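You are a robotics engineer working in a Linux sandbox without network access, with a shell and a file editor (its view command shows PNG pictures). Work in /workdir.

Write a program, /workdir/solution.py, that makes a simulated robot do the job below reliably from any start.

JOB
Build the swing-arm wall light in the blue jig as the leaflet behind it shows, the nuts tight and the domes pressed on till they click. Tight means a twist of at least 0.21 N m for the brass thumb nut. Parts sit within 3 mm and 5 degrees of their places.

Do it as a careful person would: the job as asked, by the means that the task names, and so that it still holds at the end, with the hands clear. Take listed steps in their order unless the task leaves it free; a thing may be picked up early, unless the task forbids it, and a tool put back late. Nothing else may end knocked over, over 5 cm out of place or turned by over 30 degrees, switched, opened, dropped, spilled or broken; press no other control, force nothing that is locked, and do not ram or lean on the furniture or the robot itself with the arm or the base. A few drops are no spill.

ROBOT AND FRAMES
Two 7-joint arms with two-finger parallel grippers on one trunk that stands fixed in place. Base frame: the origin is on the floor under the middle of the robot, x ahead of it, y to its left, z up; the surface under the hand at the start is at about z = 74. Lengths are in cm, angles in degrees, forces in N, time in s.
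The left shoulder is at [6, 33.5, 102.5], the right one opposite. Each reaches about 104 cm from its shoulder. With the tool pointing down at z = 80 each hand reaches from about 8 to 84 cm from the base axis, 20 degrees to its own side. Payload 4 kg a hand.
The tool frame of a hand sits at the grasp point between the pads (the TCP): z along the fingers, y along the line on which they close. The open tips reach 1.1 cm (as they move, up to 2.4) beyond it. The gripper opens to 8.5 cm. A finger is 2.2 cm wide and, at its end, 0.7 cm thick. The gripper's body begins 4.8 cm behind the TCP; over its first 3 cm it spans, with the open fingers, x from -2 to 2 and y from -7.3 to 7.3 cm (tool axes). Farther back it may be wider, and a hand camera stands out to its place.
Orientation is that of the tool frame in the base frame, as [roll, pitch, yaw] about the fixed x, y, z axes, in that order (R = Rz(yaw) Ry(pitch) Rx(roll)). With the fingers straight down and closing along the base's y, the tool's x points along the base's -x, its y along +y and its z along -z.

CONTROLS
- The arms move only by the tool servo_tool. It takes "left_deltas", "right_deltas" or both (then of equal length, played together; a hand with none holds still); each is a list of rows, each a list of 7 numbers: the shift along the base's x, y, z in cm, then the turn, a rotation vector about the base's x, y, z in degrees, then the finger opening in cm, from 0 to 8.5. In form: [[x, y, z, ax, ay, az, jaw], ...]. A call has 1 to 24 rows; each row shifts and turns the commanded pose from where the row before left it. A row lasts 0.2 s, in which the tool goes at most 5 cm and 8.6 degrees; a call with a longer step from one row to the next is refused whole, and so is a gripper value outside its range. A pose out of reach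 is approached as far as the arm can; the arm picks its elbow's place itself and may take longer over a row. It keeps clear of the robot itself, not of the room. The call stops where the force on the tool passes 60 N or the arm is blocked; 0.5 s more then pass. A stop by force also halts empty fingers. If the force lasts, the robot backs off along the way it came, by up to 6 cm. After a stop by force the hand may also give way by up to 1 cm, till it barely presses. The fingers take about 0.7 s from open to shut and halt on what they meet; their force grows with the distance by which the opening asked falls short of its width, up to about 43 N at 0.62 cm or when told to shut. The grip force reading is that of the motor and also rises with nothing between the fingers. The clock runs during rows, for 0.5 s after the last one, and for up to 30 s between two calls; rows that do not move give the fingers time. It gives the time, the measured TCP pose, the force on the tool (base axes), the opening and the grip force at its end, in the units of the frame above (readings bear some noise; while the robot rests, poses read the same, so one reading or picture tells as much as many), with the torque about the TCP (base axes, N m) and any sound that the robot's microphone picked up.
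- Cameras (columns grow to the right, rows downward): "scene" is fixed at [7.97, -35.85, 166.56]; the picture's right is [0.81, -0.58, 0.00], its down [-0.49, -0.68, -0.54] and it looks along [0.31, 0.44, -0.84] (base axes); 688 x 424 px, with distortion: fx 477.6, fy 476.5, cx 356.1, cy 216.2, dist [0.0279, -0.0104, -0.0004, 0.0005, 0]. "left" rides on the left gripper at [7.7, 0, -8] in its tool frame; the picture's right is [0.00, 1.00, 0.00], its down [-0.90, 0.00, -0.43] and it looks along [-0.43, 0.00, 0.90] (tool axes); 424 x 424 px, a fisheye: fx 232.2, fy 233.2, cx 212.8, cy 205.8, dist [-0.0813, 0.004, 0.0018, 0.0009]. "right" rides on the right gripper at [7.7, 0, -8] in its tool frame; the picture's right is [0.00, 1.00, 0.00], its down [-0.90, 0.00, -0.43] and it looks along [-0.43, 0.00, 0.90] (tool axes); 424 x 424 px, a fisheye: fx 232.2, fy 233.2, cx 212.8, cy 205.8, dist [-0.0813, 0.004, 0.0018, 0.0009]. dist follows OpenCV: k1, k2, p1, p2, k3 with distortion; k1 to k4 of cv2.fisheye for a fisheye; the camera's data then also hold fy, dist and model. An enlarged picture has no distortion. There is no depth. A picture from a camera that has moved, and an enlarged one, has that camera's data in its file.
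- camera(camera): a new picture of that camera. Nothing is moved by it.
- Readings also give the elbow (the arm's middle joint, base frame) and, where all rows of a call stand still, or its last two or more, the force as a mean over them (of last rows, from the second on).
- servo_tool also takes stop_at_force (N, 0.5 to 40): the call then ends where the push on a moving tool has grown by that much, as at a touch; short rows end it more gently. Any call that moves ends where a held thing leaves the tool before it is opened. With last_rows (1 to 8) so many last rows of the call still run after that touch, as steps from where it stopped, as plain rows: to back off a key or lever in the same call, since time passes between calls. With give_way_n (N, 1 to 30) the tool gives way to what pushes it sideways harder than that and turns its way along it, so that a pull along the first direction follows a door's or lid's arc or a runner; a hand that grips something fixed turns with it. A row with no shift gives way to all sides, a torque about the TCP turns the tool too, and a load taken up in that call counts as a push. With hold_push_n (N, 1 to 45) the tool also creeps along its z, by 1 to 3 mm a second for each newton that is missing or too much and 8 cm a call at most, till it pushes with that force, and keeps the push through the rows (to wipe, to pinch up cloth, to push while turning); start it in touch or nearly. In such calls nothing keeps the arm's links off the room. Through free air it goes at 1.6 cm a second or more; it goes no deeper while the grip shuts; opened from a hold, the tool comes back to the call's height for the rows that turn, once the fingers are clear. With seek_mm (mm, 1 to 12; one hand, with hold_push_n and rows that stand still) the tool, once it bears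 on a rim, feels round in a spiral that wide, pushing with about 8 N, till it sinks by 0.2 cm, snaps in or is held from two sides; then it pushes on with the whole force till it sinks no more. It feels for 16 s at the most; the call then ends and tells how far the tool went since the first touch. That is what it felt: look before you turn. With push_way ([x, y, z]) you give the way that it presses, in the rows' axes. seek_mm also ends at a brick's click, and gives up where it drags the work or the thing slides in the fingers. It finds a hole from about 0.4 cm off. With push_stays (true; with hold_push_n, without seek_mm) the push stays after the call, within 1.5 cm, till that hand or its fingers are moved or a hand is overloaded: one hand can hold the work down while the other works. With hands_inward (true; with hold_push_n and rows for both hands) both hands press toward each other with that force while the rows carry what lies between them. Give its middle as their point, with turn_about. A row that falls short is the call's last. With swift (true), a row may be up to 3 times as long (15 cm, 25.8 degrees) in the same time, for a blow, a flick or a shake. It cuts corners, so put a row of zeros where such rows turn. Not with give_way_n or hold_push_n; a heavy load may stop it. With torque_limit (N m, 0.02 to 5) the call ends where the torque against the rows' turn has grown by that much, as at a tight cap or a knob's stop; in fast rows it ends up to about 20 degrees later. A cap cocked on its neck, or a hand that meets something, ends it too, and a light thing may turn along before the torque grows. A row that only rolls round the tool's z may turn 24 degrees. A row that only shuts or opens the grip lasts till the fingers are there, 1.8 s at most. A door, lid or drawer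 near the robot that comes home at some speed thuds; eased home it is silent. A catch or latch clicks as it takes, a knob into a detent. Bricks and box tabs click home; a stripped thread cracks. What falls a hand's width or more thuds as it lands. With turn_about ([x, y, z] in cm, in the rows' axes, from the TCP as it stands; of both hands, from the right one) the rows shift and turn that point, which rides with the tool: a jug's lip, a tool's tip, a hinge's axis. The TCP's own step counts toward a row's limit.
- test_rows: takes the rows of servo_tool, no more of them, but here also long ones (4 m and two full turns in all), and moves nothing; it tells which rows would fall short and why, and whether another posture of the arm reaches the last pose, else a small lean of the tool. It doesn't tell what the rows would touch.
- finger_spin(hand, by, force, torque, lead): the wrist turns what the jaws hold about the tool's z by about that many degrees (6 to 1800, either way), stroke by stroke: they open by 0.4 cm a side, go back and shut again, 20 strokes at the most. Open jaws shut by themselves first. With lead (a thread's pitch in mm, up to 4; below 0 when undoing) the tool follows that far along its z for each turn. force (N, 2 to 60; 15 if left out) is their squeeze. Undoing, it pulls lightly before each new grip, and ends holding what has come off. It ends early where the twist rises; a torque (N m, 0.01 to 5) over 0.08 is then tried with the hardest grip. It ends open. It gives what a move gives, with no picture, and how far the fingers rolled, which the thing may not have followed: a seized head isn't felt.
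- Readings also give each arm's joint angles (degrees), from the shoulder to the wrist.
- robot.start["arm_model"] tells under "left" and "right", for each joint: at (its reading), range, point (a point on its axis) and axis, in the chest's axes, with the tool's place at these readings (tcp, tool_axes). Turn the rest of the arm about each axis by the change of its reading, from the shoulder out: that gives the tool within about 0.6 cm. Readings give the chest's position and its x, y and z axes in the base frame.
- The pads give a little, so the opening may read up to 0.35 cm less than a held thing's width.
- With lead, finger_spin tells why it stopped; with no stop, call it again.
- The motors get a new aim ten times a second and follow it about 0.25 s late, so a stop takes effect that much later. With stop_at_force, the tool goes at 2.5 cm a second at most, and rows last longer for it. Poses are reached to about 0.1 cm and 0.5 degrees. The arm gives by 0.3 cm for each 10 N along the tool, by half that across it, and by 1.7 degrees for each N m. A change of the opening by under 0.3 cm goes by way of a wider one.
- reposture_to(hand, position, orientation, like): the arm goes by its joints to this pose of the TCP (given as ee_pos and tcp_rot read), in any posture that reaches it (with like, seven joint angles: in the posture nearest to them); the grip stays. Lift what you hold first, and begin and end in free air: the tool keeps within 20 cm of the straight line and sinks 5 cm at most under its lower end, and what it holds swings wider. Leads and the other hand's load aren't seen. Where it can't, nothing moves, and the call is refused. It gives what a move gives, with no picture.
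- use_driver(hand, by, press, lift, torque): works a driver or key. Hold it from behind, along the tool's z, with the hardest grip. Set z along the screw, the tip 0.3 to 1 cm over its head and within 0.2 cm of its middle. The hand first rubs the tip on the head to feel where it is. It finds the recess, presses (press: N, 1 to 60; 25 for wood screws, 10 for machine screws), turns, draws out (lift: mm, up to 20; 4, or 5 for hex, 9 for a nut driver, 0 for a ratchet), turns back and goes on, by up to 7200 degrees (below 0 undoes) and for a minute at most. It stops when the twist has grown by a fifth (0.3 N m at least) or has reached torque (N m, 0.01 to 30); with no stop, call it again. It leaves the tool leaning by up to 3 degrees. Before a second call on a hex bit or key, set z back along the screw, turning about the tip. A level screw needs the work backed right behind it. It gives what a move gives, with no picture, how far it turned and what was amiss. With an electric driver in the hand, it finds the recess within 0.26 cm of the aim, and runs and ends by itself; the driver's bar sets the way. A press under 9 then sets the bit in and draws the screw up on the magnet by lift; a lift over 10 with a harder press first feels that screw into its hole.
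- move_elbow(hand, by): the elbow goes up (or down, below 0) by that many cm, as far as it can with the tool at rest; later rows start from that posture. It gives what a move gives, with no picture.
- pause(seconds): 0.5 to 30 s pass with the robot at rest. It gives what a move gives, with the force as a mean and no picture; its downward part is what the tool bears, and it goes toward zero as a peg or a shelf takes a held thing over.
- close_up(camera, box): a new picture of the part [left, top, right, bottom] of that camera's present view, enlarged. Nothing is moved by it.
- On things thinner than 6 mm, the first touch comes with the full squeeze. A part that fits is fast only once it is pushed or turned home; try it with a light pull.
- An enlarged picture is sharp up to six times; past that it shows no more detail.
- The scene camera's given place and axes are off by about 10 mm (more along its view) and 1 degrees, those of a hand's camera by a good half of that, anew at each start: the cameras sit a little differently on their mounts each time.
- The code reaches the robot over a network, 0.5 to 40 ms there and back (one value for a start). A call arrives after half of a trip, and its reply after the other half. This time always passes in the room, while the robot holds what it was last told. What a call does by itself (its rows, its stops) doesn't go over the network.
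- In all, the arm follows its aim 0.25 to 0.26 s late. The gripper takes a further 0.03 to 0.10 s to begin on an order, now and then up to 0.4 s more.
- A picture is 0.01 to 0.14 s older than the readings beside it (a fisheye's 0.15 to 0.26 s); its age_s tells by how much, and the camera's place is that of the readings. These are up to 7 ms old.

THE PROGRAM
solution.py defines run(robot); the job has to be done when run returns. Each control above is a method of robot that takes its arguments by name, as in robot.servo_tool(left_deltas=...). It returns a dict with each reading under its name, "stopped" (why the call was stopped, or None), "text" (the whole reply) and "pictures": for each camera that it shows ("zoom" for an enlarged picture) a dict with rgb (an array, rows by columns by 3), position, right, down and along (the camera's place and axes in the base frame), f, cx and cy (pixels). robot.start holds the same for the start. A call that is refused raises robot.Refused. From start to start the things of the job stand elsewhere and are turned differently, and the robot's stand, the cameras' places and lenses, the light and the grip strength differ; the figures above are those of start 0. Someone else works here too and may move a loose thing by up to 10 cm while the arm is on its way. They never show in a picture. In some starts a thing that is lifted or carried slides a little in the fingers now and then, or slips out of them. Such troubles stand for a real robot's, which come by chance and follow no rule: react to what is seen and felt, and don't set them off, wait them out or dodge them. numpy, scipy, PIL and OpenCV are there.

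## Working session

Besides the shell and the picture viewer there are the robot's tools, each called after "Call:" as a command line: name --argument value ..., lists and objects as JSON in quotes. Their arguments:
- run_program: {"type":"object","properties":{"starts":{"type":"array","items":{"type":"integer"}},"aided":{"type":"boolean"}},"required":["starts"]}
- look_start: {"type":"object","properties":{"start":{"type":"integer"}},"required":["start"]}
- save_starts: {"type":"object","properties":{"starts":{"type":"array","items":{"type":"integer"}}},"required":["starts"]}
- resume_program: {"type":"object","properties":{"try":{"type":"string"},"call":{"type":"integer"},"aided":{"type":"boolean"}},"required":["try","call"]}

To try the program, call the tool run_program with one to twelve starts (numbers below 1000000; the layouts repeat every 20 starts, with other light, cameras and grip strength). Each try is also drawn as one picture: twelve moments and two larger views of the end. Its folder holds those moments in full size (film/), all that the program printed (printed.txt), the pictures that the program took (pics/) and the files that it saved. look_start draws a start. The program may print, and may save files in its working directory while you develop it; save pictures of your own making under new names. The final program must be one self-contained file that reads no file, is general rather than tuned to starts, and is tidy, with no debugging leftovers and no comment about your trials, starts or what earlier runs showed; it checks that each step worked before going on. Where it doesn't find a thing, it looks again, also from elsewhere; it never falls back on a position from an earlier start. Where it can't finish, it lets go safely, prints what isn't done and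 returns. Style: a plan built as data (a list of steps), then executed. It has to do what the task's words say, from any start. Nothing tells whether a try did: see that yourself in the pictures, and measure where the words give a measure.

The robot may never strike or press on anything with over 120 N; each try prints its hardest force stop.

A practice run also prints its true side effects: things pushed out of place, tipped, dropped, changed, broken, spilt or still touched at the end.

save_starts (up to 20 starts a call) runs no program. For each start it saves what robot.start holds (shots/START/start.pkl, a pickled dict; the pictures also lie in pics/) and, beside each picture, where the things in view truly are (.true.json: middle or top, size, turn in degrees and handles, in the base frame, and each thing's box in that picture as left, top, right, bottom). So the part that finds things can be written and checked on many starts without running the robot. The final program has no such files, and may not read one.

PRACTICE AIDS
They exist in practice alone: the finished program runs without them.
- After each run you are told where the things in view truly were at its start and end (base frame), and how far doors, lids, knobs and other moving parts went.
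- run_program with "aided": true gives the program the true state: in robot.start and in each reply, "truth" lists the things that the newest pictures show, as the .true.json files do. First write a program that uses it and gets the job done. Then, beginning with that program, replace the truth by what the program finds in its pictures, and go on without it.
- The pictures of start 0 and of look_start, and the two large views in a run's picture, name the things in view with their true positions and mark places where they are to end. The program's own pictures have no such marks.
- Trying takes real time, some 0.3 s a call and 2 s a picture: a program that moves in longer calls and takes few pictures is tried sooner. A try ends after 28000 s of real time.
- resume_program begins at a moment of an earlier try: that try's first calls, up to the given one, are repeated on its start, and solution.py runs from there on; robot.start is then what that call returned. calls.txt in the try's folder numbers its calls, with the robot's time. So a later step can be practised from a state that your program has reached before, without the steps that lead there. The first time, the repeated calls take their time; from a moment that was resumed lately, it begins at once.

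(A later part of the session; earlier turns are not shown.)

```bash
cd /workdir; cat src/f_grips.py
```

```text
# ---------------------------------------------------------------- choosing a part, a hand and a grip

# The fingers close on `width` at `point` of the part, and their tips go past it by one of the overlaps. The tool may
# be turned by the spins about the part's z, by the rolls about its x, and by the pitches about the line of closing.
Site = namedtuple("Site", "width point overlaps spins rolls pitches")
ANY_SPIN, SOME_ROLL = range(0, 360, 15), (0, 10, -10, 20, -20, 32, -32)
SITES = {
    "pivot": Site(1.0, (0, 0, 4.6), (1.3,), ANY_SPIN, (0,), (0, 12, -12, 24, -24)),
    "washer": Site(4.0, (0, 0, 0), (0.22, 0.09), ANY_SPIN, (0,), (0,)),
    "nut": Site(2.8, (0, 0, 0), (0.35,), ANY_SPIN, (0,), (0,)),
    "dome": Site(4.6, (0, 0, 0.6), (0.38,), ANY_SPIN, (0,), (0,)),
    "arm": Site(3.6, (1.5, 0, 0), (0.65, 0.4), (0, 180), (0,), (0,)),
    "lamp": Site(2.78, (4.15, 0, 0), (0.8, 0.4), (0, 180), SOME_ROLL, (0, 8, -8)),
    "bracket": Site(1.18, (3.85, 0, 0), (0.7, 0.35), (0, 180), SOME_ROLL, (0, 8, -8)),
}
# These will do to set a part down on a free spot, the right way up, but not to build it in.
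EYE_SITES = [Site(4.6, (0, 0, 0), (0.6,), range(0, 360, 30), (0,), range(-75, 76, 15)),
             Site(1.72, (0, 0, 0), (0.6,), (0, 180), (90, -90), range(-90, 91, 15))]
ROUGH_SITES = {
    "pivot": [Site(1.0, (0, 0, 3.6), (0.8, 0.35), ANY_SPIN, (0,), range(-105, 106, 15))],
    "washer": [SITES["washer"]._replace(pitches=range(-90, 91, 15))],
    "nut": [SITES["nut"]._replace(overlaps=(0.6, 0.2), pitches=range(-90, 91, 15)),
            Site(1.3, (0, 0, 0), (0.7,), range(0, 360, 180), (90, -90), range(0, 360, 15))],
    "dome": [SITES["dome"]._replace(overlaps=(0.7, 0.35), pitches=range(-180, 180, 10))],
    "arm": [SITES["arm"]._replace(point=(x, 0, 0), overlaps=(0.65, 0.4, 0.2), pitches=(0, 15, -15))
            for x in (1.5, -1.0, 4.0, -3.5)],
    **{kind: [*(SITES[kind]._replace(point=(x, 0, 0), rolls=range(-120, 121, 12), pitches=(0, 20, -20))
                for x in places), *EYE_SITES]
       for kind, places in (("lamp", (4.15, 5.3, 6.4)), ("bracket", (3.85, 5.0, 6.0)))},
}
# A washer is so thin that the tips go on by this much more, even if they then scrape on what it lies on.
SCRAPE = {"washer": 0.2}
# A part that is let go at up to this tilt falls back into its usual rest.
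SELF_RIGHTING = 42
Choice = namedtuple("Choice", "cost part hand site grip opening target", defaults=(None, None))


def seats(cell, slot):
    """The poses in which the part for this slot may end."""
    def centre(pocket):
        pivot = cell.placed.get(PIVOTS[pocket])
        place = apply(cell.jig, (*POCKETS[pocket], slot.height))
        return place if pivot is None or slot.kind == "pivot" else np.r_[pivot.frame[:2, 3], place[2]]

    ends = [centre(pocket) for pocket in slot.pockets]
    if slot.kind == "arm":
        yaws = [heading(ends[1] - ends[0])]
    elif slot.kind in SLOPES:
        yaws = [heading(apply(cell.jig, (*FORKS[slot.pockets[0]], 0)) - ends[0])]
    else:
        yaws = heading(cell.jig[:3, 0]) + np.arange(0, 360, 180 if slot.kind == "pivot" else 15)
    return [pose(np.mean(ends, axis=0), turn(yaw * Z)) for yaw in yaws]


def from_below(grip):
    return lean_of(grip) > 160


def strain(hand, tool):
    """How awkward that pose is for the arm; infinite if it, or the way in to it, is out of reach."""
    if tool[2, 2] > -0.05 or not (hand.may_reach(tool) and hand.may_reach(shifted(tool, 10 * Z))):
        return np.inf
    stretch = norm(tool[:3, 3] - 30.95 * tool[:3, 2] - hand.shoulder)
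    return (hand.wrist_turn(tool) / 135) ** 4 + (lean_of(tool) / 30) ** 2 + (stretch / 66) ** 8 + (28 / stretch) ** 8


@functools.lru_cache(maxsize=None)
def grips_at(site):
    """The tool's poses in the part's frame, each with its cost."""
    grips = []
    for overlap, roll, pitch, spin in itertools.product(site.overlaps, site.rolls, site.pitches, site.spins):
        axes = turn(roll * X) @ turn(spin * Z) @ DOWN @ turn(pitch * Y)
        grips.append((pose(site.point - (tip_depth(site.width) - overlap) * axes[:, 2], axes),
                      abs(pitch) / 30 + abs(roll) / 100 + 2 * site.overlaps.index(overlap)))
    return grips


def ways_to_grip(cell, parts, sites, most_lean=45):
    """All choices within the arms' reach. The earlier sites cost less; so do grips unlike those that have failed."""
    options = []
    for (rank, site), hand, part in itertools.product(enumerate(sites), cell.hands, parts):
        for grip, cost in grips_at(site):
            tool = part.frame @ grip
            cost += strain(hand, tool) + rank / 2 + 4 * max(0.7 - part.quality, 0)
            cost += sum(penalty for other, failed, penalty in cell.setbacks if other is hand
                        and norm(tool[:3, 3] - failed[:3, 3]) < 2 and np.trace(tool[:3, :3] @ failed[:3, :3].T) > 2.87)
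            if np.isfinite(cost) and lean_of(tool) < most_lean:
                options.append(Choice(cost, part, hand, site, grip))
    return options


def with_opening(cell, option):
    """The option with the widest useful opening at which the fingers can come in and close; None if they cannot."""
    tool, width, things = option.part.frame @ option.grip, option.site.width, cell.things(option.part)
    if collides(option.grip, width + 0.9, [(option.part.shape, pose())], 0):
        return None
    for margin, extra in ((0.4, 0.0), (0.1, 1.5)):
        if not (collides(tool, width, things, margin) or collides(tool @ pose(-10 * Z), WIDE_OPEN, things, margin)):
            for room in (2.0, 1.4, 0.9):
                if not any(collides(tool @ pose(-back * Z), width + room, things, margin) for back in (0, 1.5, 4)):
                    return option._replace(cost=option.cost + extra + 2.0 - room, opening=width + room)
    return None


def cramped(tool, width, things):
    """Whether the fingers would have no room to let go there and draw back."""
    return any(collides(shifted(tool, 0.35 * Z) @ pose(-back * Z), width + 0.8, things, 0.05) for back in (0, 5))


def choose(cell, options, targets):
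    """The best of the options for bringing a part to one of the targets; None if none will do."""
    best = None
    options = [option._replace(cost=option.cost + norm(option.part.middle - targets[0][:3, 3]) / 6)
               for option in options]
    for option in sorted(options, key=lambda option: option.cost):
        limit, things = np.inf if best is None else best.cost, cell.things(option.part)
        if option.cost >= limit:
            break
        ends = sorted(((strain(option.hand, end @ option.grip), end) for end in targets), key=lambda entry: entry[0])
        if option.cost + ends[0][0] < limit and (option := with_opening(cell, option)):
            best = next((option._replace(cost=option.cost + cost, target=end) for cost, end in ends
                         if option.cost + cost < limit and not cramped(end @ option.grip, option.site.width, things)),
                        best)
    return best


def in_reach(cell, choice):
    """Asks the robot whether the arm can go the whole way; if not, that grip is not considered again."""
    start, end = choice.part.frame @ choice.grip, choice.target @ choice.grip
    cell.make_room_for(choice.hand)
    if choice.hand.can_go(start @ pose(-10 * Z), start, shifted(start, 5 * Z), shifted(end, 9 * Z), end):
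        return True
    dbg("   out of reach", choice.hand.name, start[:3, 3], end[:3, 3], cell.robot.last_text[:200])  #D
    cell.setbacks.append((choice.hand, start, np.inf))
    return False


def free_rests(cell, part, on_plate):
    """Poses in which the part would rest by itself on the board, or also on the jig's plate; roomy, near ones first."""
    spots, rests = grid((-19, 7), (-36, 37), 2.0), []
    for yaw in range(0, 360, 30):
        axes = turn(yaw * Z) @ turn(SLOPES.get(part.kind, 0) * Y)
        corners = (part.shape.corners - part.shape.middle) @ axes.T
        outline = corners[ConvexHull(corners[:, :2]).vertices[::3]] * [1, 1, 0]
        offsets = np.vstack([outline * share for share in (1.15, 0.7, 0.35)])
        places = cell.ground((spots[:, None] + offsets).reshape(-1, 3)).reshape(len(spots), -1, 3)
        level = (np.ptp(places[..., 2], axis=1) < 0.01) & (on_plate | (places[:, 0, 2] < cell.jig[2, 3] + 0.5))
        things = [(shape, frame) for shape, frame in cell.things(part) if shape not in (BOARD, TABLE)]
        gaps = np.min([shape.gap(apply(inverse(frame), places[level].reshape(-1, 3) + height * Z))
                       for shape, frame in things for height in (1.3, 3.5, 5.5)], axis=0).reshape(level.sum(), -1)
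        rests += [(norm(place - part.middle) / 8 - min(gap, 4),
                   pose(place - corners[:, 2].min() * Z, cell.jig[:3, :3] @ axes) @ pose(-part.shape.middle))
                  for place, gap in zip(cell.ground(spots[level]), gaps.min(1)) if gap > 1.2]
    return [rest for _, rest in sorted(rests, key=lambda entry: entry[0])]


def set_down_at(cell, option, rest, most_tilt):
    """The option with a target over that rest, tilted if that spares the tool some lean; None if it cannot be done."""
    shape, middle = option.part.shape, pose(apply(rest, option.part.shape.middle))
    upright = turn_onto((rest @ option.grip)[:3, 2], -Z)
    slant = turn(np.clip(norm(upright) - 20, 0, most_tilt) * unit(upright))
    target = middle @ pose(axes=slant) @ inverse(middle) @ rest
    lowest = min(apply(target, shape.corners)[:, 2].min(),
                 apply(target @ option.grip, gripper(option.site.width + 1.1).corners)[:, 2].min() - 0.1)
    target = shifted(target, (apply(rest, shape.corners)[:, 2].min() - lowest) * Z)
    tool = target @ option.grip
    if strain(option.hand, tool) < 3 + (lean_of(tool) / 30) ** 2:
        if not cramped(tool, option.site.width + 0.6, cell.things(option.part)):
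            return option._replace(target=target)
    return None


def leads_on(cell, part, rest, targets):
    """Whether the part could be brought from that rest to one of the targets."""
    frame, part.frame = part.frame, rest
    choice = choose(cell, ways_to_grip(cell, [part], [SITES[part.kind]]), targets)
    part.frame = frame
    return choice is not None


def roomy(cell, options, key):
    """Those of the options for which the fingers have room, in the order of the key."""
    return filter(None, (with_opening(cell, option) for option in sorted(options, key=key)))


def relay(cell, part, targets, on_plate):
    """A way to move the part to a free spot, at best one that rights it for the way to a target; None if none is."""
    def lean_left(option):
        return max(lean_of(option.grip) - SELF_RIGHTING, 0)

    options = ways_to_grip(cell, [part], ROUGH_SITES[part.kind], most_lean=85)
    if tilt(part.frame) > 125:
        return next(roomy(cell, [option._replace(target=part.frame) for option in options if from_below(option.grip)],
                          lambda option: option.cost - lean_of(option.grip) / 10), None)
    options = [option._replace(cost=option.cost + (lean_left(option) / 30) ** 2) for option in options]
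    righting = roomy(cell, [option for option in options if lean_left(option) < 86], lambda option: option.cost)
    upright = roomy(cell, options, lambda option: lean_of(part.frame @ option.grip))
    rests, second_best = free_rests(cell, part, on_plate)[:300], None
    for most_tilt, ranked in ((SELF_RIGHTING, righting), (180, upright)):
        free = sorted(itertools.islice(ranked, 12), key=lambda option: option.cost)
        ends = ((rest, next(filter(None, (set_down_at(cell, option, rest, most_tilt) for option in free)), None))
                for rest in rests)
        for rest, choice in itertools.islice(((rest, choice) for rest, choice in ends if choice), 50):
            if leads_on(cell, part, rest, targets):
                return choice
            second_best = second_best or choice
    return second_best
```

```bash
cd /workdir; cat src/g_skills.py
```

```text
# ---------------------------------------------------------------- picking and placing

# How far above its final height a part may be let go.
PROUD = {"pivot": 0.25, "washer": 0.9, "nut": 1.3, "dome": 0.95, **dict.fromkeys(("arm", *SLOPES), 0.45)}
# Where a part is aimed at each try to put it in, in the jig's axes.
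AIMS = [(0, 0), (0, 0), (0.14, 0), (-0.14, 0), (0, 0.16), (0, -0.16)]


def track(cell, part, views):
    """Measures a loose part's pose anew."""
    lean = 1.0 if part.kind in ROUND + ("arm",) and tilt(part.frame) < 5 else 4.0
    others = cell.around(part)
    refit(views, part, (0.6, 0.6, 0.4, lean, lean, 6), (0.6, *FINE), others)
    if part.kind in SLOPES:
        part.frame = fit_roll(views, part.frame)
    cell.level(part, views)
    part.quality = agreement(views[-1:], part.shape, part.frame, others)
    dbg("   track", views[-1].number, part.kind, part.middle, tilt(part.frame), heading(part.frame[:3, 0]), part.quality)  #D
    keep_fit(views[-1], part.kind, part.frame)  #D
    if part.quality < LIKELY:
        raise Trouble(f"the {part.kind} is not where it was")


def close_in(cell, choice):
    """Comes near the part in two steps, looking at each; tells whether the part lies as the choice had it."""
    part, hand, views = choice.part, choice.hand, []
    planned, back = part.frame @ choice.grip, pose(-(5.0 if part.kind == "pivot" else 3.2) * Z)
    dbg("PICK", part.kind, hand.name, part.middle, choice.cost, choice.opening, choice.site.point, *yaw_and_lean(choice.grip[:3, :3]), "lean %.0f" % lean_of(planned))  #D
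    hand.jaw = WIDE_OPEN
    hand.travel(planned @ pose(-10 * Z))
    for margin in (1.5, 0.8):
        view = hand.picture(part.corners, margin)
        if view.unblocked(part.corners, cell.around(part)).mean() > 0.35:
            views.append(view)
            track(cell, part, views)
        change = inverse(planned) @ part.frame @ choice.grip
        if norm(change[:3, 3]) > 1.0 or norm(turn_vector(change[:3, :3])) > 12:
            dbg("   replan", change[:3, 3], turn_vector(change[:3, :3]))  #D
            hand.move(planned @ pose(-10 * Z))
            return False
        hand.jaw = choice.opening
        hand.move(part.frame @ choice.grip @ back, stride=3.0)
    hand.settle(part.frame @ choice.grip @ back, within=0.1)
    return True


def take_hold(hand, part, site, tool):
    """Slides the open fingers round the part, up to that pose, and shuts them."""
    distance = hand.error(tool)[0] @ tool[:3, 2] + SCRAPE.get(part.kind, 0)
    if hand.feel(tool[:3, 2], distance, 5, stride=0.45) < distance - 0.35:
        raise Trouble(f"the fingers met something on their way round the {part.kind}")
    hand.set_jaw(0)
    dbg("   gripped", part.kind, hand.read("opening"), hand.read("grasp_force"), *hand.error(tool), hand.read("force"))  #D
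    if abs(hand.read("opening") - site.width + 0.1) > 0.45:
        raise Trouble(f"the fingers did not close on the {part.kind}")
    hand.load, hand.site, hand.hold = part, site, inverse(hand.tool) @ part.frame
    hand.hold[1, 3] -= apply(hand.hold, site.point)[1]


def pick_up(cell, choice):
    part, hand, tool = choice.part, choice.hand, choice.part.frame @ choice.grip
    cell.setbacks.append((hand, tool, 3.0))
    take_hold(hand, part, choice.site, tool)
    cell.setbacks.pop()
    cell.loose.remove(part)
    hand.move(shifted(hand.aim, 2.0 * Z), stride=1.0)


def look_at_load(hand, also=np.empty((0, 3))):
    """Measures how the part sits in the fingers, even if it has slid or swung; gives a view that holds `also` too."""
    part = hand.load
    for margin in (1.0, 3.0, 1.0):
        view = hand.picture(np.vstack([apply(hand.tool @ hand.hold, part.shape.corners), also]), margin)
        about, frame = view.tool @ pose(apply(hand.hold, hand.site.point)), view.tool @ hand.hold
        if margin > 1:
            starts = [nudged(about, [0, 0, slide, 0, swing, 0]) @ inverse(about) @ frame
                      for slide in (0, 0.9, 1.8) for swing in (0, -12, 12, -25, 25, -40, 40)]
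            leeway, reaches = (0.6, 0.1, 0.6, 8, 10, 12), (1.2, 1.0, 0.8, 0.6, *FINE)
        else:
            starts = [frame] if part.kind != "pivot" else [
                shifted(frame, slide * view.tool[:3, 2]) @ pose(axes=axes)
                for slide in (0, 0.45, 0.9) for axes in VAGUE_TURNS["pivot"]]
            leeway, reaches = (0.5, 0.1, 0.4, 3, 4 if part.kind == "dome" else 8, 5), (0.5, *FINE)
        frame = best_fit([view], part.shape, starts, leeway, reaches, about)
        quality = agreement([view], part.shape, frame)
        change = inverse(about) @ frame @ inverse(hand.hold) @ inverse(view.tool) @ about  #D
        dbg("   held", view.number, part.kind, "moved", change[:3, 3], turn_vector(change[:3, :3]), quality)  #D
        keep_fit(view, part.kind, frame)  #D
        if quality > 0.6:
            hand.hold = inverse(view.tool) @ frame
            view.blockers.append((part.shape, frame))
            if margin == 1 and quality > 0.68:
                return view
    if quality > 0.6:
        return view
    raise Trouble(f"the {part.kind} cannot be made out in the fingers")


def look_at_pivots(cell, slot, view):
    """Measures anew where the tips of the slot's pivots are, if they show well."""
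    for pivot in filter(None, (cell.placed.get(PIVOTS[pocket]) for pocket in slot.pockets)):
        others = cell.around(pivot)
        frame = fit([view], pivot.shape, pivot.frame, (0.1, 0.1, 0.02, 0.8, 0.8, 2), (0.3, 0.2, 0.15, 0.1, 0.07),
                    pose(pivot.frame[:3, 3]), others)
        tip = apply(frame, (PIVOT_HEIGHT + 0.05) * Z)
        dbg("   pivot", view.number, tip[:2] - pivot.frame[:2, 3], tilt(frame), view.unblocked(tip[None], others)[0], agreement([view], pivot.shape, frame, others))  #D
        keep_fit(view, "pivot", frame)  #D
        if view.unblocked(tip[None], others)[0] and agreement([view], pivot.shape, frame, others) > 0.4:
            pivot.frame[:2, 3] = tip[:2]


def past_load(hand, tool, points):
    """A pose beside that one from which the camera sees the points past the fingers and their load."""
    def hidden(frame):
        eye = apply(frame, CAMERA[:3, 3])
        return sum(np.isfinite(shape.hits(apply(inverse(at), eye), apply(inverse(at), points), 0.7)).any(0).sum()
                   for shape, at in ((gripper(hand.read("opening")), frame), (hand.load.shape, frame @ hand.hold)))
    steps = [(0, 0), (-1, 0), (-2, 0), (-3, 0), (0, 3.5), (0, -3.5), (0, 5), (0, -5)]
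    frames = [shifted(tool, tool[:3, :2] @ step * [1, 1, 0]) for step in steps]
    return min(filter(hand.may_reach, frames), key=hidden, default=tool)


def best_seat(cell, hand, targets):
    """Of the poses in which the held part may end, the one that suits the hand best."""
    things = cell.things()

    def cost(seat):
        tool = seat @ inverse(hand.hold)
        return (strain(hand, tool) + norm(hand.error(tool)[1]) / 150
                + 5 * cramped(tool, hand.site.width, things))
    seat = min(targets, key=cost)
    if not np.isfinite(cost(seat)):
        raise Trouble(f"the {hand.load.kind}'s place is out of reach with this grip")
    return seat


def height_over(hand, seat):
    return (hand.tool @ hand.hold)[2, 3] - seat[2, 3]


def lower(hand, seat, force=6):
    """Lowers the held part toward the seat till it bears; tells how far above the seat it is then."""
    hand.feel(-Z, height_over(hand, seat) + 0.25, force, stride=0.17)
    dbg("   lowered", hand.load.kind, "left", height_over(hand, seat), (hand.tool @ hand.hold)[:2, 3] - seat[:2, 3], hand.read("force"), hand.read("wrist_torque"))  #D
    return height_over(hand, seat)


def straighten(hand, seat):
    """Sets a part that binds on its way down level and central; a lamp or a bracket is rolled as the stud twists it."""
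    look_at_load(hand)
    if hand.load.kind in SLOPES:
        hand.hold = hand.hold @ pose(axes=turn(-np.clip(60 * seat[:3, 0] @ hand.read("wrist_torque"), -3, 3) * X))
    hand.settle(shifted(seat, (height_over(hand, seat) + 0.15) * Z) @ inverse(hand.hold), within=0.1)


def insert(cell, hand, slot):
    """Brings the held part down into its slot; gives the pose that it has there."""
    entry = POCKET_RIM if slot.kind == "pivot" else PIVOTS["left"].height + PIVOT_HEIGHT
    rise = entry - slot.height - hand.load.shape.solids[0][:, 2].min()
    tips = apply(cell.jig, [(*POCKETS[pocket], entry) for pocket in slot.pockets])
    for aim in AIMS:
        above = shifted(best_seat(cell, hand, seats(cell, slot)), (rise + 3.5) * Z) @ inverse(hand.hold)
        hand.travel(above if slot.kind == "pivot" else past_load(hand, above, tips))
        view = look_at_load(hand, np.vstack([tips, tips - 2 * Z]))
        if slot.kind != "pivot":
            look_at_pivots(cell, slot, view)
        seat = best_seat(cell, hand, seats(cell, slot))
        above = shifted(seat, cell.jig[:3, :2] @ aim + (rise + 0.3) * Z) @ inverse(hand.hold)
        hand.settle(above, heights=(2.0, 1.2, 0.6, 0.25, 0))
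        height = lower(hand, seat)
        if PROUD[slot.kind] < height < rise - 0.15:
            straighten(hand, seat)
            height = lower(hand, seat, force=12)
        if slot.kind == "nut" and height < 0.45:
            hand.hold = hand.hold @ pose(axes=turn(180 * X))
            raise Trouble("the nut slides over the thread, so it is upside down")
        if height < PROUD[slot.kind]:
            return shifted(seat, height * Z) if slot.kind in ("nut", "dome") else seat
    raise Trouble(f"the {slot.kind} does not go down into its place")


def let_go(hand):
    """Opens the fingers a little and draws them back."""
    hand.load = None
    hand.set_jaw(hand.read("opening") + 1.1)
    hand.move(shifted(hand.aim, -5.5 * hand.aim[:3, 2]), stride=2.0)


def confirm(cell, slot, part, view):
    """Tells whether the view shows the part in the slot, and notes it down if so."""
    others, proud = cell.around(part), PROUD[slot.kind]
    seat = shifted(part.frame, (cell.jig[2, 3] + slot.height - part.frame[2, 3]) * Z)
    leeway = (0.3, 0.3, 0.02, 0.1, 0.1, 3) if slot.kind == "pivot" else (0.1, 0.1, 0.3, 1, 1, 2)
    starts = [shifted(seat, rise * Z) for rise in np.arange(0, proud - 0.1, 0.4)]
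    frame = best_fit([view], part.shape, starts, leeway, FINE, pose(seat[:3, 3]), others)
    quality, needed = agreement([view], part.shape, frame, others), 0.66 if slot.kind == "pivot" else LIKELY
    if slot.kind == "dome":
        # The eye under a bare nut has much the same outline, but it is black.
        quality *= view.suits(BRASS, apply(frame, lathe([(1.7, 1.9)])))
    dbg("   confirm", view.number, *slot[:2], frame[:3, 3] - seat[:3, 3], turn_vector(frame[:3, :3] @ seat[:3, :3].T), quality, needed)  #D
    keep_fit(view, part.kind, frame)  #D
    if quality < needed or not -0.4 < frame[2, 3] - seat[2, 3] < proud or tilt(frame) > 5:
        return False
    if slot.kind not in ("nut", "dome"):
        frame[2, 3] = seat[2, 3]
    part.frame, cell.placed[slot] = frame, part
    if slot.kind not in ("pivot", "dome"):
        look_at_pivots(cell, slot, view)
    return True


def build_in(cell, hand, slot):
    part, clicks = hand.load, cell.clicks
    dbg("STEP", *slot)  #D
    part.frame = felt = insert(cell, hand, slot)
    part.fast = slot.kind == "dome" and cell.clicks > clicks
    let_go(hand)
    if not confirm(cell, slot, part, hand.picture(part.corners)):
        raise Trouble(f"the {slot.kind} is not seen in its place")
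    part.frame[2, 3] = felt[2, 3]


def put_down(hand, target):
    dbg("PUT DOWN", hand.load.kind, apply(target, hand.load.shape.middle), "tilt %.0f" % tilt(target))  #D
    hand.travel(shifted(target, 2.0 * Z) @ inverse(hand.hold))
    lower(hand, target)
    let_go(hand)


def next_move(cell, slot):
    """The next grip toward filling the slot, and whether it leads right there.

    What lies on the jig comes first; where the fingers have no room at a part, its neighbours are moved."""
    spares = [part for part in cell.loose if part.kind == slot.kind]
    fallen = sorted((part for part in cell.loose if part.quality > SURE and cell.over_jig(part.corners)),
                    key=lambda part: -part.middle[2])
    near = [part for part in cell.loose
            if part not in spares and any(part.gap(spare.corners).min() < 2.5 for spare in spares)]
    for parts in [*([part] for part in fallen), spares, near]:
        wanted = [part for part in parts if part in spares]
        if choice := choose(cell, ways_to_grip(cell, wanted, [SITES[slot.kind]]), seats(cell, slot)):
            return choice, True
        for part in parts:
            later = next(other for other in SLOTS if other.kind == part.kind and other not in cell.placed)
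            if choice := relay(cell, part, seats(cell, later), on_plate=bool(wanted)):
                return choice, False
    raise Trouble(f"no {slot.kind} is seen that can be gripped and brought to its place")


def put_on(cell, slot):
    """Fills the slot; a part that lies awkwardly or in the way is first set down on a free spot."""
    cell.setbacks = [setback for setback in cell.setbacks if np.isfinite(setback[2])]
    for _ in range(12):
        choice, direct = next_move(cell, slot)
        if in_reach(cell, choice) and close_in(cell, choice):
            in_the_way = cell.over_jig(choice.part.corners)
            pick_up(cell, choice)
            if direct:
                return build_in(cell, choice.hand, slot)
            if from_below(choice.grip):
                free_hand(cell, choice.hand)
            else:
                put_down(choice.hand, choice.target)
            if in_the_way:
                return take_stock(cell)
            cell.survey()
    raise Trouble(f"the {slot.kind} does not come to lie so that it can be gripped")


# ---------------------------------------------------------------- tightening and pressing

STROKE = 155


def twist_home(cell, hand):
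    """Turns the nut with a firm twist; should the fingers slip before that, a lesser one still proves it tight."""
    for by, torque in ((360, 0.3), (360, 0.27), (120, 0.24), (180, 0.22)):
        hand.roll(60)
        reply = cell.call("finger_spin", hand=hand.name, by=by, torque=torque, lead=10 * NUT_LEAD)
        dbg("   spin", torque, notes(reply))  #D
        hand.aim = hand.tool
        if "twist" in reply["text"] and "torque asked for" in reply["text"]:
            return True
    return False


def tighten(cell, slot):
    """Runs the nut down with a light grip, which slips before the thread can suffer, then tries it for tightness."""
    nut, grip = cell.placed[slot], SITES["nut"]
    lowest = seats(cell, slot)[0][:3, 3] + (tip_depth(grip.width) - grip.overlaps[0]) * Z
    height = nut.frame[2, 3] - cell.jig[2, 3] - slot.height
    hand = cell.hand_for(lowest)
    hand.jaw = grip.width + 0.9
    hand.travel(hand.upright(lowest + (height + 3) * Z, hand.wrist_turn(hand.aim)))
    for _ in range(int(height / NUT_LEAD * 360 / (2 * STROKE)) + 7):
        hand.roll(STROKE)
        hand.settle(hand.upright(lowest + max(height, 0) * Z, STROKE), within=0.15)
        hand.set_jaw(grip.width - 0.25)
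        stop = hand.roll(-STROKE, torque_limit=0.1)
        dbg("   stroke", height, hand.tool[:3, 3] - lowest, hand.read("opening"), hand.read("grasp_force"), hand.read("wrist_torque"), hand.read("joint angles"))  #D
        hand.set_jaw(grip.width + 0.9)
        height -= NUT_LEAD * (STROKE - hand.wrist_turn(hand.aim)) / 360
        if (stop or height < -0.2) and twist_home(cell, hand):
            break
    else:
        raise Trouble("the nut does not come tight")
    hand.move(shifted(hand.aim, 5 * Z), stride=2.0)
    if not confirm(cell, slot, nut, hand.picture(nut.corners)) or nut.frame[2, 3] - cell.jig[2, 3] > slot.height + 0.55:
        raise Trouble("the nut is not seen down on the eye")
    nut.fast = True


def press(cell, slot):
    """Pushes on the dome with the shut fingertips till it clicks."""
    dome = cell.placed[slot]
    home = seats(cell, slot)[0][:3, 3] + (DOME_HEIGHT + tip_depth(0)) * Z
    hand, clicks = cell.hand_for(home), cell.clicks
    hand.travel(hand.upright(home + 4 * Z, hand.wrist_turn(hand.aim)))
    hand.set_jaw(0)
    hand.settle(hand.upright(home + 1.5 * Z, hand.wrist_turn(hand.aim)), within=0.1)
    for force in (15, 30):
        if cell.clicks == clicks:
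            hand.feel(-Z, 3.0, force, stride=0.2)
    height = hand.tool[2, 3] - home[2]
    dbg("   pressed", height, cell.clicks - clicks)  #D
    hand.move(shifted(hand.aim, 5 * Z), stride=2.0)
    hand.set_jaw(WIDE_OPEN)
    if height < -0.5 or not confirm(cell, slot, dome, hand.picture(dome.corners)):
        del cell.placed[slot]
        raise Trouble("the dome is not on the nut")
    if cell.clicks == clicks and abs(height) > 0.25:
        raise Trouble("the dome does not click on")
    dome.fast = True


# ---------------------------------------------------------------- after trouble


def hand_over(cell, giver):
    """Passes a part that is held from below to the other hand; the hands face each other, their fingers crossed."""
    part, taker, site = giver.load, cell.other(giver), SITES[giver.load.kind]
    meeting = pose((42, 0, cell.jig[2, 3] + 21), turn(turn_onto(Z, taker.side * Y)))
    pairs = [(frame @ inverse(giver.hold), grip, frame @ grip) for axes in turns((Z, ANY_SPIN))
             for frame in [meeting @ pose(axes=axes)] for grip, _ in grips_at(site)]
    give, grip, _ = min((pair for pair in pairs if abs(pair[0][:3, 1] @ pair[2][:3, 1]) < 0.14),
                        key=lambda pair: max(abs(giver.wrist_turn(pair[0])), abs(taker.wrist_turn(pair[2])))
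                        - 90 * min(pair[0][2, 0], pair[2][2, 0], 0))
    dbg("HAND OVER", part.kind, giver.name, giver.wrist_turn(give), taker.wrist_turn(give @ giver.hold @ grip))  #D
    for hand in cell.hands:
        cell.park(hand)
    giver.travel(give)
    look_at_load(giver)
    part.frame = giver.tool @ giver.hold
    tool = part.frame @ grip
    taker.jaw = site.width + 1.6
    taker.travel(tool @ pose(-12 * Z))
    taker.settle(tool @ pose(-3.2 * Z), within=0.1)
    take_hold(taker, part, site, tool)
    let_go(giver)
    taker.move(taker.aim @ pose(-5 * Z), stride=2.0)
    cell.park(giver)


def free_hand(cell, hand):
    """Sets down what is still held, the right way up, and lifts the fingers out from among the parts."""
    if hand.load and from_below(inverse(hand.hold)):
        try:
            hand_over(cell, hand)
        except Trouble as why:
            print(f"turn a part over: {why}")
            let_go(cell.other(hand) if hand.load else hand)
        hand = hand if hand.load else cell.other(hand)
        cell.make_room_for(hand)
    if part := hand.load:
        part.frame = hand.tool @ hand.hold
        held = Choice(0, part, hand, hand.site, inverse(hand.hold))
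        rests = free_rests(cell, part, on_plate=False)
        choices = (set_down_at(cell, held, rest, most_tilt) for most_tilt in (SELF_RIGHTING, 180) for rest in rests)
        choice = next((choice for choice in itertools.islice(filter(None, choices), 20)
                       if hand.can_go(shifted(choice.target, 8 * Z) @ held.grip, choice.target @ held.grip)), None)
        if choice:
            return put_down(hand, choice.target)
        hand.feel(-Z, part.middle[2] - cell.jig[2, 3] + BOARD_HEIGHT, 6)
    if hand.aim[2, 3] < cell.jig[2, 3] + CLEAR_HEIGHT + 3 or part:
        let_go(hand)


def take_stock(cell):
    """Looks, from several sides if need be, at each begun slot that no later part covers; then for the loose parts."""
    for hand in cell.hands:
        free_hand(cell, hand)
    for index, slot in reversed(list(enumerate(SLOTS))):
        part = cell.placed.get(slot) or Part(slot.kind, seats(cell, slot)[0])
        covered = any(later in cell.placed and set(later.pockets) & set(slot.pockets) for later in SLOTS[index + 1:])
        if slot in cell.begun and not (covered or part.fast):
            if not any(confirm(cell, slot, part, view) for view in cell.close_views(part)):
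                cell.placed.pop(slot, None)
    cell.survey()
```

```bash
cd /workdir; cat src/h_plan.py; cat build.py; ls runs | tail -5; ls runs/*033* | head -30
```

```text
# ---------------------------------------------------------------- the plan, as on the leaflet

Slot = namedtuple("Slot", "kind pockets height")
Step = namedtuple("Step", "action slot")
PIVOTS = {pocket: Slot("pivot", (pocket,), 2.68) for pocket in ("right", "left", "middle")}
PLAN = [
    *(Step(put_on, slot) for slot in PIVOTS.values()),
    Step(put_on, Slot("arm", ("left", "middle"), 4.18)),
    Step(put_on, Slot("lamp", ("right",), 4.18)),
    *(Step(put_on, Slot("washer", (pocket,), 5.28)) for pocket in PIVOTS),
    Step(put_on, Slot("bracket", ("left",), 6.38)),
    Step(put_on, Slot("arm", ("right", "middle"), 6.38)),
    *(Step(action, Slot("nut", (pocket,), 7.93)) for pocket in PIVOTS for action in (put_on, tighten)),
    *(Step(action, Slot("dome", (pocket,), 7.49)) for pocket in PIVOTS for action in (put_on, press)),
]
SLOTS = list(dict.fromkeys(step.slot for step in PLAN))
TRIES_PER_STEP, MOST_SECONDS = 7, 6000
MOST_SECONDS = 2500  #D


def steps_left(cell):
    return [step for step in PLAN
            if step.slot not in cell.placed or (step.action is not put_on and not cell.placed[step.slot].fast)]


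def work(cell):
    failures, unsure = Counter(), False
    while (steps := steps_left(cell)) and failures[steps[0]] < TRIES_PER_STEP and cell.reading["time"] < MOST_SECONDS:
        step = steps[0]
        save_state(cell)  #D
        try:
            if unsure:
                take_stock(cell)
            else:
                cell.begun.add(step.slot)
                step.action(cell, step.slot)
            unsure = False
        except Trouble as why:
            print(f"{describe(step)}: {why}")
            dbg("TROUBLE", describe(step), why)  #D
            failures[step] += 1
            unsure = True


def describe(step):
    return f"{step.action.__name__.replace('_', ' ')} the {step.slot.kind} ({' and '.join(step.slot.pockets)})"


def run(robot):
    cell = Cell(robot)
    try:
        cell.find_jig()
        cell.calibrate()
        cell.survey()
        work(cell)
    except Trouble as why:
        print(why)
    for action, hand in itertools.product((free_hand, Cell.park), cell.hands):
        with contextlib.suppress(Trouble):
            action(cell, hand)
    for step in steps_left(cell):
        print("not done:", describe(step))
import sys,glob,re,pickle
import numpy as np
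# build.py [final|lib] [extra.py] [RUN:CALL]
args=sys.argv[1:]; final='final' in args; extra=[a for a in args if a.endswith('.py')]
s=''.join(open(f).read() for f in sorted(glob.glob('/workdir/src/*.py')))
if final:
    s=''.join(l for l in s.splitlines(True) if not l.rstrip().endswith('#D'))
else:
    s+=''.join('\n\n'+open(f).read() for f in extra)
    for a in args:
        if ':' in a:
            run,call=a.split(':'); f=open(glob.glob('/workdir/runs/'+run+'*')[0]+'/states.pkl','rb'); S={}
            try:
                while 1: c,st=pickle.load(f); S[c]=st
            except EOFError: pass
            print('states',[(c,len(st['placed'])) for c,st in S.items()])
            np.set_printoptions(precision=10)
            s+='\nfrom numpy import array\nRESUME = '+repr((int(call),S[int(call)]))+'\n'
    s+=open('/workdir/dev/devtools.py').read()
compile(s,'solution.py','exec')
open('/workdir/solution.py' if 'lib' not in args else '/workdir/dev/lib.py','w').write(s)
033_start125
033_start126
033_start127
033_start128
033_start129
runs/033_start120:
calls.txt
film
film.png
pics
printed.txt
solution.py

runs/033_start121:
calls.txt
film
film.png
pics
printed.txt
solution.py

runs/033_start122:
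calls.txt
film
film.png
pics
printed.txt
solution.py

runs/033_start123:
calls.txt
film
film.png
pics
printed.txt
```

```bash
cd /workdir; cat src/e_cell.py
```

```text
# ---------------------------------------------------------------- the work place


def spot_jig(views, height):
    """How well the jig's blue plate shows, and the jig's rough pose."""
    step = 0.5
    xs, ys = np.arange(10, 100, step), np.arange(-70, 70, step)
    cells = np.stack([*np.meshgrid(xs, ys, indexing="ij"), np.full((len(xs), len(ys)), height)], -1)
    votes, count = np.zeros(cells.shape[:2]), np.zeros(cells.shape[:2])
    for view in views:
        pixels = view.project(cells)
        light, _, yellow = np.moveaxis(view.sample(pixels), -1, 0)
        seen = view.inside(pixels) & view.unblocked(cells.reshape(-1, 3)).reshape(light.shape)
        weight = seen / norm(cells - view.eye) ** 4
        votes += weight * np.clip((-yellow - 9) / 5, -1, 1)
        count += weight
    blue = (votes / np.maximum(count, 1e-12)).astype(np.float32)
    plate = JIG.solids[0]
    middle, half = plate.mean(0) * [1, 1, 0], np.ptp(plate, axis=0)[:2] / 2
    offsets = np.stack(np.meshgrid(*[np.arange(-26, 26.1, step)] * 2, indexing="ij"), -1)
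    best = (-1.0, None, None)
    for yaw in range(-90, 90, 2):
        outside = (np.abs(offsets @ turn(yaw * Z)[:2, :2]) - half).max(-1)
        inner, outer = outside < 0, (outside >= 0) & (outside < 2.5)
        match = cv2.filter2D(blue, -1, (inner / inner.sum() - outer / outer.sum()) / 2, borderType=cv2.BORDER_CONSTANT)
        best = max(best, (match.max(), yaw, cells.reshape(-1, 3)[match.argmax()]), key=lambda entry: entry[0])
    score, yaw, place = best
    return score, pose(place - PLATE_TOP * Z, turn(yaw * Z)) @ pose(-middle)


def adjust(views, mounts, frame, edges_of, tolerance):
    """One step that brings the cameras' mounts and the jig's level pose into line with the pictures."""
    found = [(view, edges) for view in views if (edges := edges_of(view, frame)) is not None]
    before = np.array(mounts)

    def moved(step):
        for mount, value in zip(mounts, before + step[4:].reshape(-1, 6)):
            mount[:] = value
        return nudged(frame, np.r_[step[:3], 0, 0, step[3]])

    def errors(step):
        jig = moved(step)
        return np.concatenate([misfit(view, edges, jig) for view, edges in found])

    weights = np.concatenate([edges.strength * 12 / len(edges.points) for _, edges in found])
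    stiffness = np.r_[np.full(4, 0.01), np.tile([4, 4, 1, 4, 4, 4], len(mounts))]
    return moved(solve(errors, weights, stiffness, np.r_[np.zeros(4), before.ravel()], tolerance))


def grid(xs, ys, step):
    return np.array(list(itertools.product(np.arange(*xs, step), np.arange(*ys, step), [0.0])))


TABLE_HEIGHT = 74.0
# the wrist's turn and the tool's lean; the camera's distance, the angle off the fingers and the radius shown
CALIBRATION_LOOKS = [(-130, 0, 30, 8, 11), (-70, 28, 21, 22, 7), (-10, 0, 19, -5, 7),
                     (60, -28, 21, 22, 7), (125, 0, 24, 25, 9)]
# the wrist's turn, the spots that the left hand looks at, and the area searched (x, y in the jig's frame)
SURVEYS = [(-90, [(0, 13), (-15, 12), (-17, 38), (1, 41)], ((-30, 14), (-56, 56))),
           (10, [(-3, 24), (2, 4), (-22, 4), (-24, 28), (-22, 54), (2, 54)], ((-34, 24), (-72, 72)))]


class Cell:
    """The robot, and what it knows of the things before it."""

    def __init__(self, robot):
        self.robot, self.reading = robot, dict(robot.start)
        self.hands = [Hand(self, "left", 1), Hand(self, "right", -1)]
        self.jig, self.loose, self.placed, self.begun = None, [], {}, set()
        self.setbacks, self.clicks = [], 0

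    def call(self, control, **arguments):
        try:
            reply = getattr(self.robot, control)(**arguments)
        except self.robot.Refused as why:
            raise Trouble(f"{control} was refused ({why})") from why
        if "time" in reply:
            self.reading = reply
        self.clicks += "snap" in reply["text"] or "click" in reply["text"]
        if "heard" in reply["text"]: dbg("   sound", notes(reply)[:100])  #D
        return reply

    def find_jig(self):
        views = []
        for hand in self.hands:
            views.append(View(hand.lens, hand))
            views[-1].blockers = [(gripper(hand.read("opening")), hand.tool)]
        for x in (50, 38, 62, None):
            score, self.jig = spot_jig(views, TABLE_HEIGHT + BOARD_HEIGHT + PLATE_TOP)
            if score > 0.6:
                return
            if x is None:
                raise Trouble("the blue jig is not to be seen")
            for hand in self.hands:
                point = np.array([x, 22.0 * hand.side, TABLE_HEIGHT])
                views.append(hand.look_from(hand.viewpoint(point, 40, -90 * hand.side)))

    def calibrate(self):
        """Each hand looks at its end of the jig from all round; that gives its camera's mount and the jig's pose."""
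        views, patch = [], {hand: np.r_[POCKETS[hand.name], 3.0] + 2.0 * X for hand in self.hands}
        for hand in self.hands:
            self.make_room_for(hand)
            point = apply(self.jig, patch[hand])
            across = unit((point - hand.shoulder) * [1, 1, 0]) * hand.side
            for wrist, lean, distance, off, radius in CALIBRATION_LOOKS:
                frames = [hand.viewpoint(point, distance, wrist * hand.side, lean * share * across, off)
                          for share in (1.0, 0.7, 0.4, 0.0)]
                views.append(hand.look_from(next(filter(hand.may_reach, frames), frames[-1]), [point], radius))
        mounts = [hand.mount for hand in self.hands]
        for reach, tolerance in ((3, 1.0), (2, 0.5), (1, 0.2), (1, 0.1)):
            self.jig = adjust(views, mounts, self.jig,
                              lambda view, jig: match_patch(view, JIG, jig, reach, patch[view.hand], 5.5), tolerance)
        for reach in (0.2, 0.15, 0.15, 0.1, 0.1, 0.1, 0.07, 0.07, 0.07):
            self.jig = adjust(views, mounts, self.jig, lambda view, jig: find_edges(view, JIG, jig, reach), reach / 2.5)
        for hand in self.hands:
            hand.wood = self.wood_colour([view for view in views if view.hand is hand])
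        scores = [agreement([view], JIG, self.jig) for view in views]
        dbg("jig", self.jig[:3, 3], heading(self.jig[:3, 0]), *mounts, np.array(scores))  #D
        if np.mean(scores) < 0.3:
            raise Trouble("the pictures of the jig do not agree")

    def wood_colour(self, views):
        points = grid((-22, 9), (-39, 40), 1.0)
        points = apply(self.jig, points[JIG.gap(points) > 1.5])
        pixels = [view.project(points) for view in views]
        pixels = [seen[view.inside(seen)].round().astype(int) for view, seen in zip(views, pixels)]
        return np.median(np.vstack([view.rgb[seen[:, 1], seen[:, 0]] for view, seen in zip(views, pixels)]), axis=0)

    def park(self, hand):
        place = hand.shoulder + [38, 14 * hand.side, 0]
        rest = hand.upright(place, -70 * hand.side)
        if hand.twisted or (norm(hand.error(rest)[0]) > 2 and not hand.can_go(rest)):
            with contextlib.suppress(OutOfReach):
                hand.move(shifted(hand.aim, max(place[2] - hand.aim[2, 3], 0) * Z))
            with contextlib.suppress(Trouble):
                hand.unwind(rest)
        if norm(hand.error(rest)[0]) > 2:
            with contextlib.suppress(OutOfReach):
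                hand.travel(rest)

    def other(self, hand):
        return next(other for other in self.hands if other is not hand)

    def make_room_for(self, hand):
        """Takes the other hand out of the way, and this one out of an awkward posture."""
        self.park(self.other(hand))
        if hand.twisted:
            self.park(hand)

    def hand_for(self, place):
        """The hand that works best, fingers down, at that place; the other one is taken out of its way."""
        hand = min(self.hands, key=lambda hand: strain(hand, hand.upright(place)) + norm(hand.aim[:3, 3] - place) / 30)
        self.make_room_for(hand)
        return hand

    def look_over(self, wrist, spots):
        views = []
        for hand in sorted(self.hands, key=lambda hand: hand.aim[2, 3]):
            self.make_room_for(hand)
            for x, y in spots:
                point = apply(self.jig, (x, y * hand.side, 0))
                views.append(hand.look_from(hand.viewpoint(point, 35, wrist * hand.side, off=8), [point], 17))
            hand.wood = self.wood_colour(views[-len(spots):])
        return views

    def close_views(self, part):
        """Views of the part from near by, each from another side."""
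        hand = self.hand_for(part.middle)
        for wrist in (-70, 20, 110):
            frame = hand.viewpoint(part.middle, 16 + part.shape.radius, wrist * hand.side)
            if hand.may_reach(frame) and not collides(frame, WIDE_OPEN, self.things(), 0.5):
                yield hand.look_from(frame, part.corners)

    def look_closer(self, part):
        """Measures a doubtful reading anew."""
        views, others = list(itertools.islice(self.close_views(part), 2)), self.around(part)
        refit(views, part, (1, 1, 1, 8, 8, 10), (*COARSE[:2], *FINE), others)
        was = part.quality  #D
        part.quality = (agreement(views, part.shape, part.frame, others, 0.5)
                        * ramp(self.sunk(part.shape, part.frame), 0.8, 0.3))
        dbg("   closer", [v.number for v in views], part.kind, part.middle, tilt(part.frame), was, part.quality)  #D
        for view in views: keep_fit(view, part.kind, part.frame)  #D

    def layers(self, area, kind, raised):
        """The places where such a part may rest: the ground, and if so asked some heights on and by what stands."""
        ground = self.ground(grid(*area, 0.5))
        tops = self.skyline(ground, max(0.8 * SHAPES[kind].radius, 2.5))
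        room = np.where(tops > self.jig[2, 3] + PLATE_TOP + 0.3, tops - ground[:, 2], 0)
        return [ground, *(ground[room > height - 0.7] + height * Z for height in (2, 3.7, 5.4, 7) if raised)]

    def sunk(self, shape, frame):
        """How deep the shape at that pose would be in the ground."""
        points = apply(frame, shape.inner[::4])
        ground = self.ground(apply(inverse(self.jig), points) * [1, 1, 0])
        return max(np.percentile(ground[:, 2] - points[:, 2], 90), 0)

    def survey(self):
        """Finds the parts that are not built in yet; for missing ones it tries odd poses, then looks from elsewhere."""
        def keep_best():
            found.sort(key=lambda part: -part.quality)
            self.loose = [part for kind, count in wanted.items()
                          for part in [part for part in found if part.kind == kind and part.quality > LIKELY][:count]]
            return wanted - Counter(part.kind for part in self.loose if part.quality > SURE)

        wanted = missing = Counter(slot.kind for slot in SLOTS if slot not in self.placed)
        views, found = [], []
        for (wrist, spots, area), rests in itertools.product(SURVEYS, (USUAL_RESTS, ODD_RESTS)):
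            if not missing:
                break
            if rests is USUAL_RESTS:
                views += self.look_over(wrist, spots)
            built = [part for part in self.placed.values() if part.kind != "nut"
                     or agreement(views, part.shape, part.frame, self.around(part)) > 0.35]
            found += find_parts(views, {kind: rests[kind] for kind in missing},
                                {kind: self.layers(area, kind, rests is ODD_RESTS) for kind in missing},
                                built + [part for part in found if part.quality > SURE], self.sunk)
            found = distinct(found, views, built)
            missing = keep_best()
            dbg("   missing", dict(missing), "%.0f" % _time.process_time())  #D
            doubtful = [part for part in found if part.quality <= SURE and part.kind in missing][:8]
            found = [part for part in found if part.quality > SURE] + doubtful
            for part in doubtful:
                if part.kind in missing:
                    self.look_closer(part)
                    missing = keep_best()
        for part in self.loose:
            self.level(part, views)
        dbg("survey", *("%s %.2f %s %.0f;" % (p.kind, p.quality, p.middle.round(1), tilt(p.frame)) for p in self.loose))  #D
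        check_survey(self)  #D

    def level(self, part, views):
        """A part that seems to lie flat on what is under it is taken to do just that, if the views agree."""
        slant = turn_onto(part.frame[:3, 2], np.sign(part.frame[2, 2]) * Z)
        frame = pose(part.frame[:3, 3], turn(slant) @ part.frame[:3, :3])
        floor = self.ground(apply(inverse(self.jig), [part.middle]) * [1, 1, 0])[0, 2]
        error = apply(frame, part.shape.corners)[:, 2].min() - floor
        if part.kind not in SLOPES and norm(slant) < (2 if part.kind == "arm" else 6) and abs(error) < 1.5:
            others = self.around(part)
            frame = fit(views, part.shape, shifted(frame, -error * Z), (0.6, 0.6, 0.005, 0.02, 0.02, 6), (0.6, *FINE),
                        others=others)
            flat, free = (agreement(views, part.shape, either, others) for either in (frame, part.frame))
            if flat > free - (0.3 if error < 0.45 else 0.05):
                part.frame = frame

    def ground(self, spots):
        """The places on the table, the board, the jig's plate or a peg at these spots of the jig's frame."""
        raised = np.minimum(JIG.gap(spots + 0.5 * Z), PEGS.gap(spots + 0.5 * Z)) < 0
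        height = np.where(raised, PLATE_TOP, np.where(BOARD.gap(spots - 0.5 * Z) < 0, 0, -BOARD_HEIGHT))
        return apply(self.jig, spots + height[:, None] * Z)

    def skyline(self, points, reach=2.5):
        """The height of the highest known thing within reach (cm) of each point."""
        def cells(places):
            index = np.clip(np.round(2 * (places - self.jig[:3, 3])) + 200, 0, 399).astype(int)
            return index[..., 0], index[..., 1]
        tops = np.vstack([apply(frame, shape.points) for shape, frame in self.things() if shape is not TABLE])
        field = np.full((400, 400), self.jig[2, 3] + PLATE_TOP)
        np.maximum.at(field, cells(tops), tops[:, 2])
        width = 2 * round(2 * reach) + 1
        return cv2.dilate(field, cv2.getStructuringElement(cv2.MORPH_ELLIPSE, (width, width)))[cells(points)]

    def over_jig(self, points):
        return JIG.gap(apply(inverse(self.jig), points) * [1, 1, 0] + 0.5 * Z).min() < 0

    def things(self, *but):
        """The shapes and poses of all that is known to stand here."""
        parts = [part for part in [*self.loose, *self.placed.values()] if not any(part is other for other in but)]
        return [(shape, self.jig) for shape in (JIG, PEGS, BOARD, TABLE)] + [(part.shape, part.frame) for part in parts]

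    def around(self, part, *but):
        """What may hide a bit of this part."""
        return [(shape, frame) for shape, frame in self.things(part, *but) if shape not in (BOARD, TABLE)
                and norm(apply(frame, shape.middle) - part.middle) < shape.radius + part.shape.radius + 6]


def collides(tool, opening, things, margin):
    """Whether the gripper at that pose, or within the margin to its sides, would meet any of the things."""
    shape = gripper(opening)
    sideways = margin * np.array([(1, 1, 0), (1, -1, 0), (-1, 1, 0), (-1, -1, 0)])
    points = apply(tool, (shape.points[:, None] + sideways).reshape(-1, 3))
    for thing, frame in things:
        local = apply(inverse(frame), points)
        local = local[((local > thing.corners.min(0) - 0.1) & (local < thing.corners.max(0) + 0.1)).all(1)]
        if len(local) and (thing.gap(local).min() < 0.05
                           or shape.gap(apply(inverse(tool) @ frame, thing.points[::2])).min() < 0.05):
            return True
    return False
```

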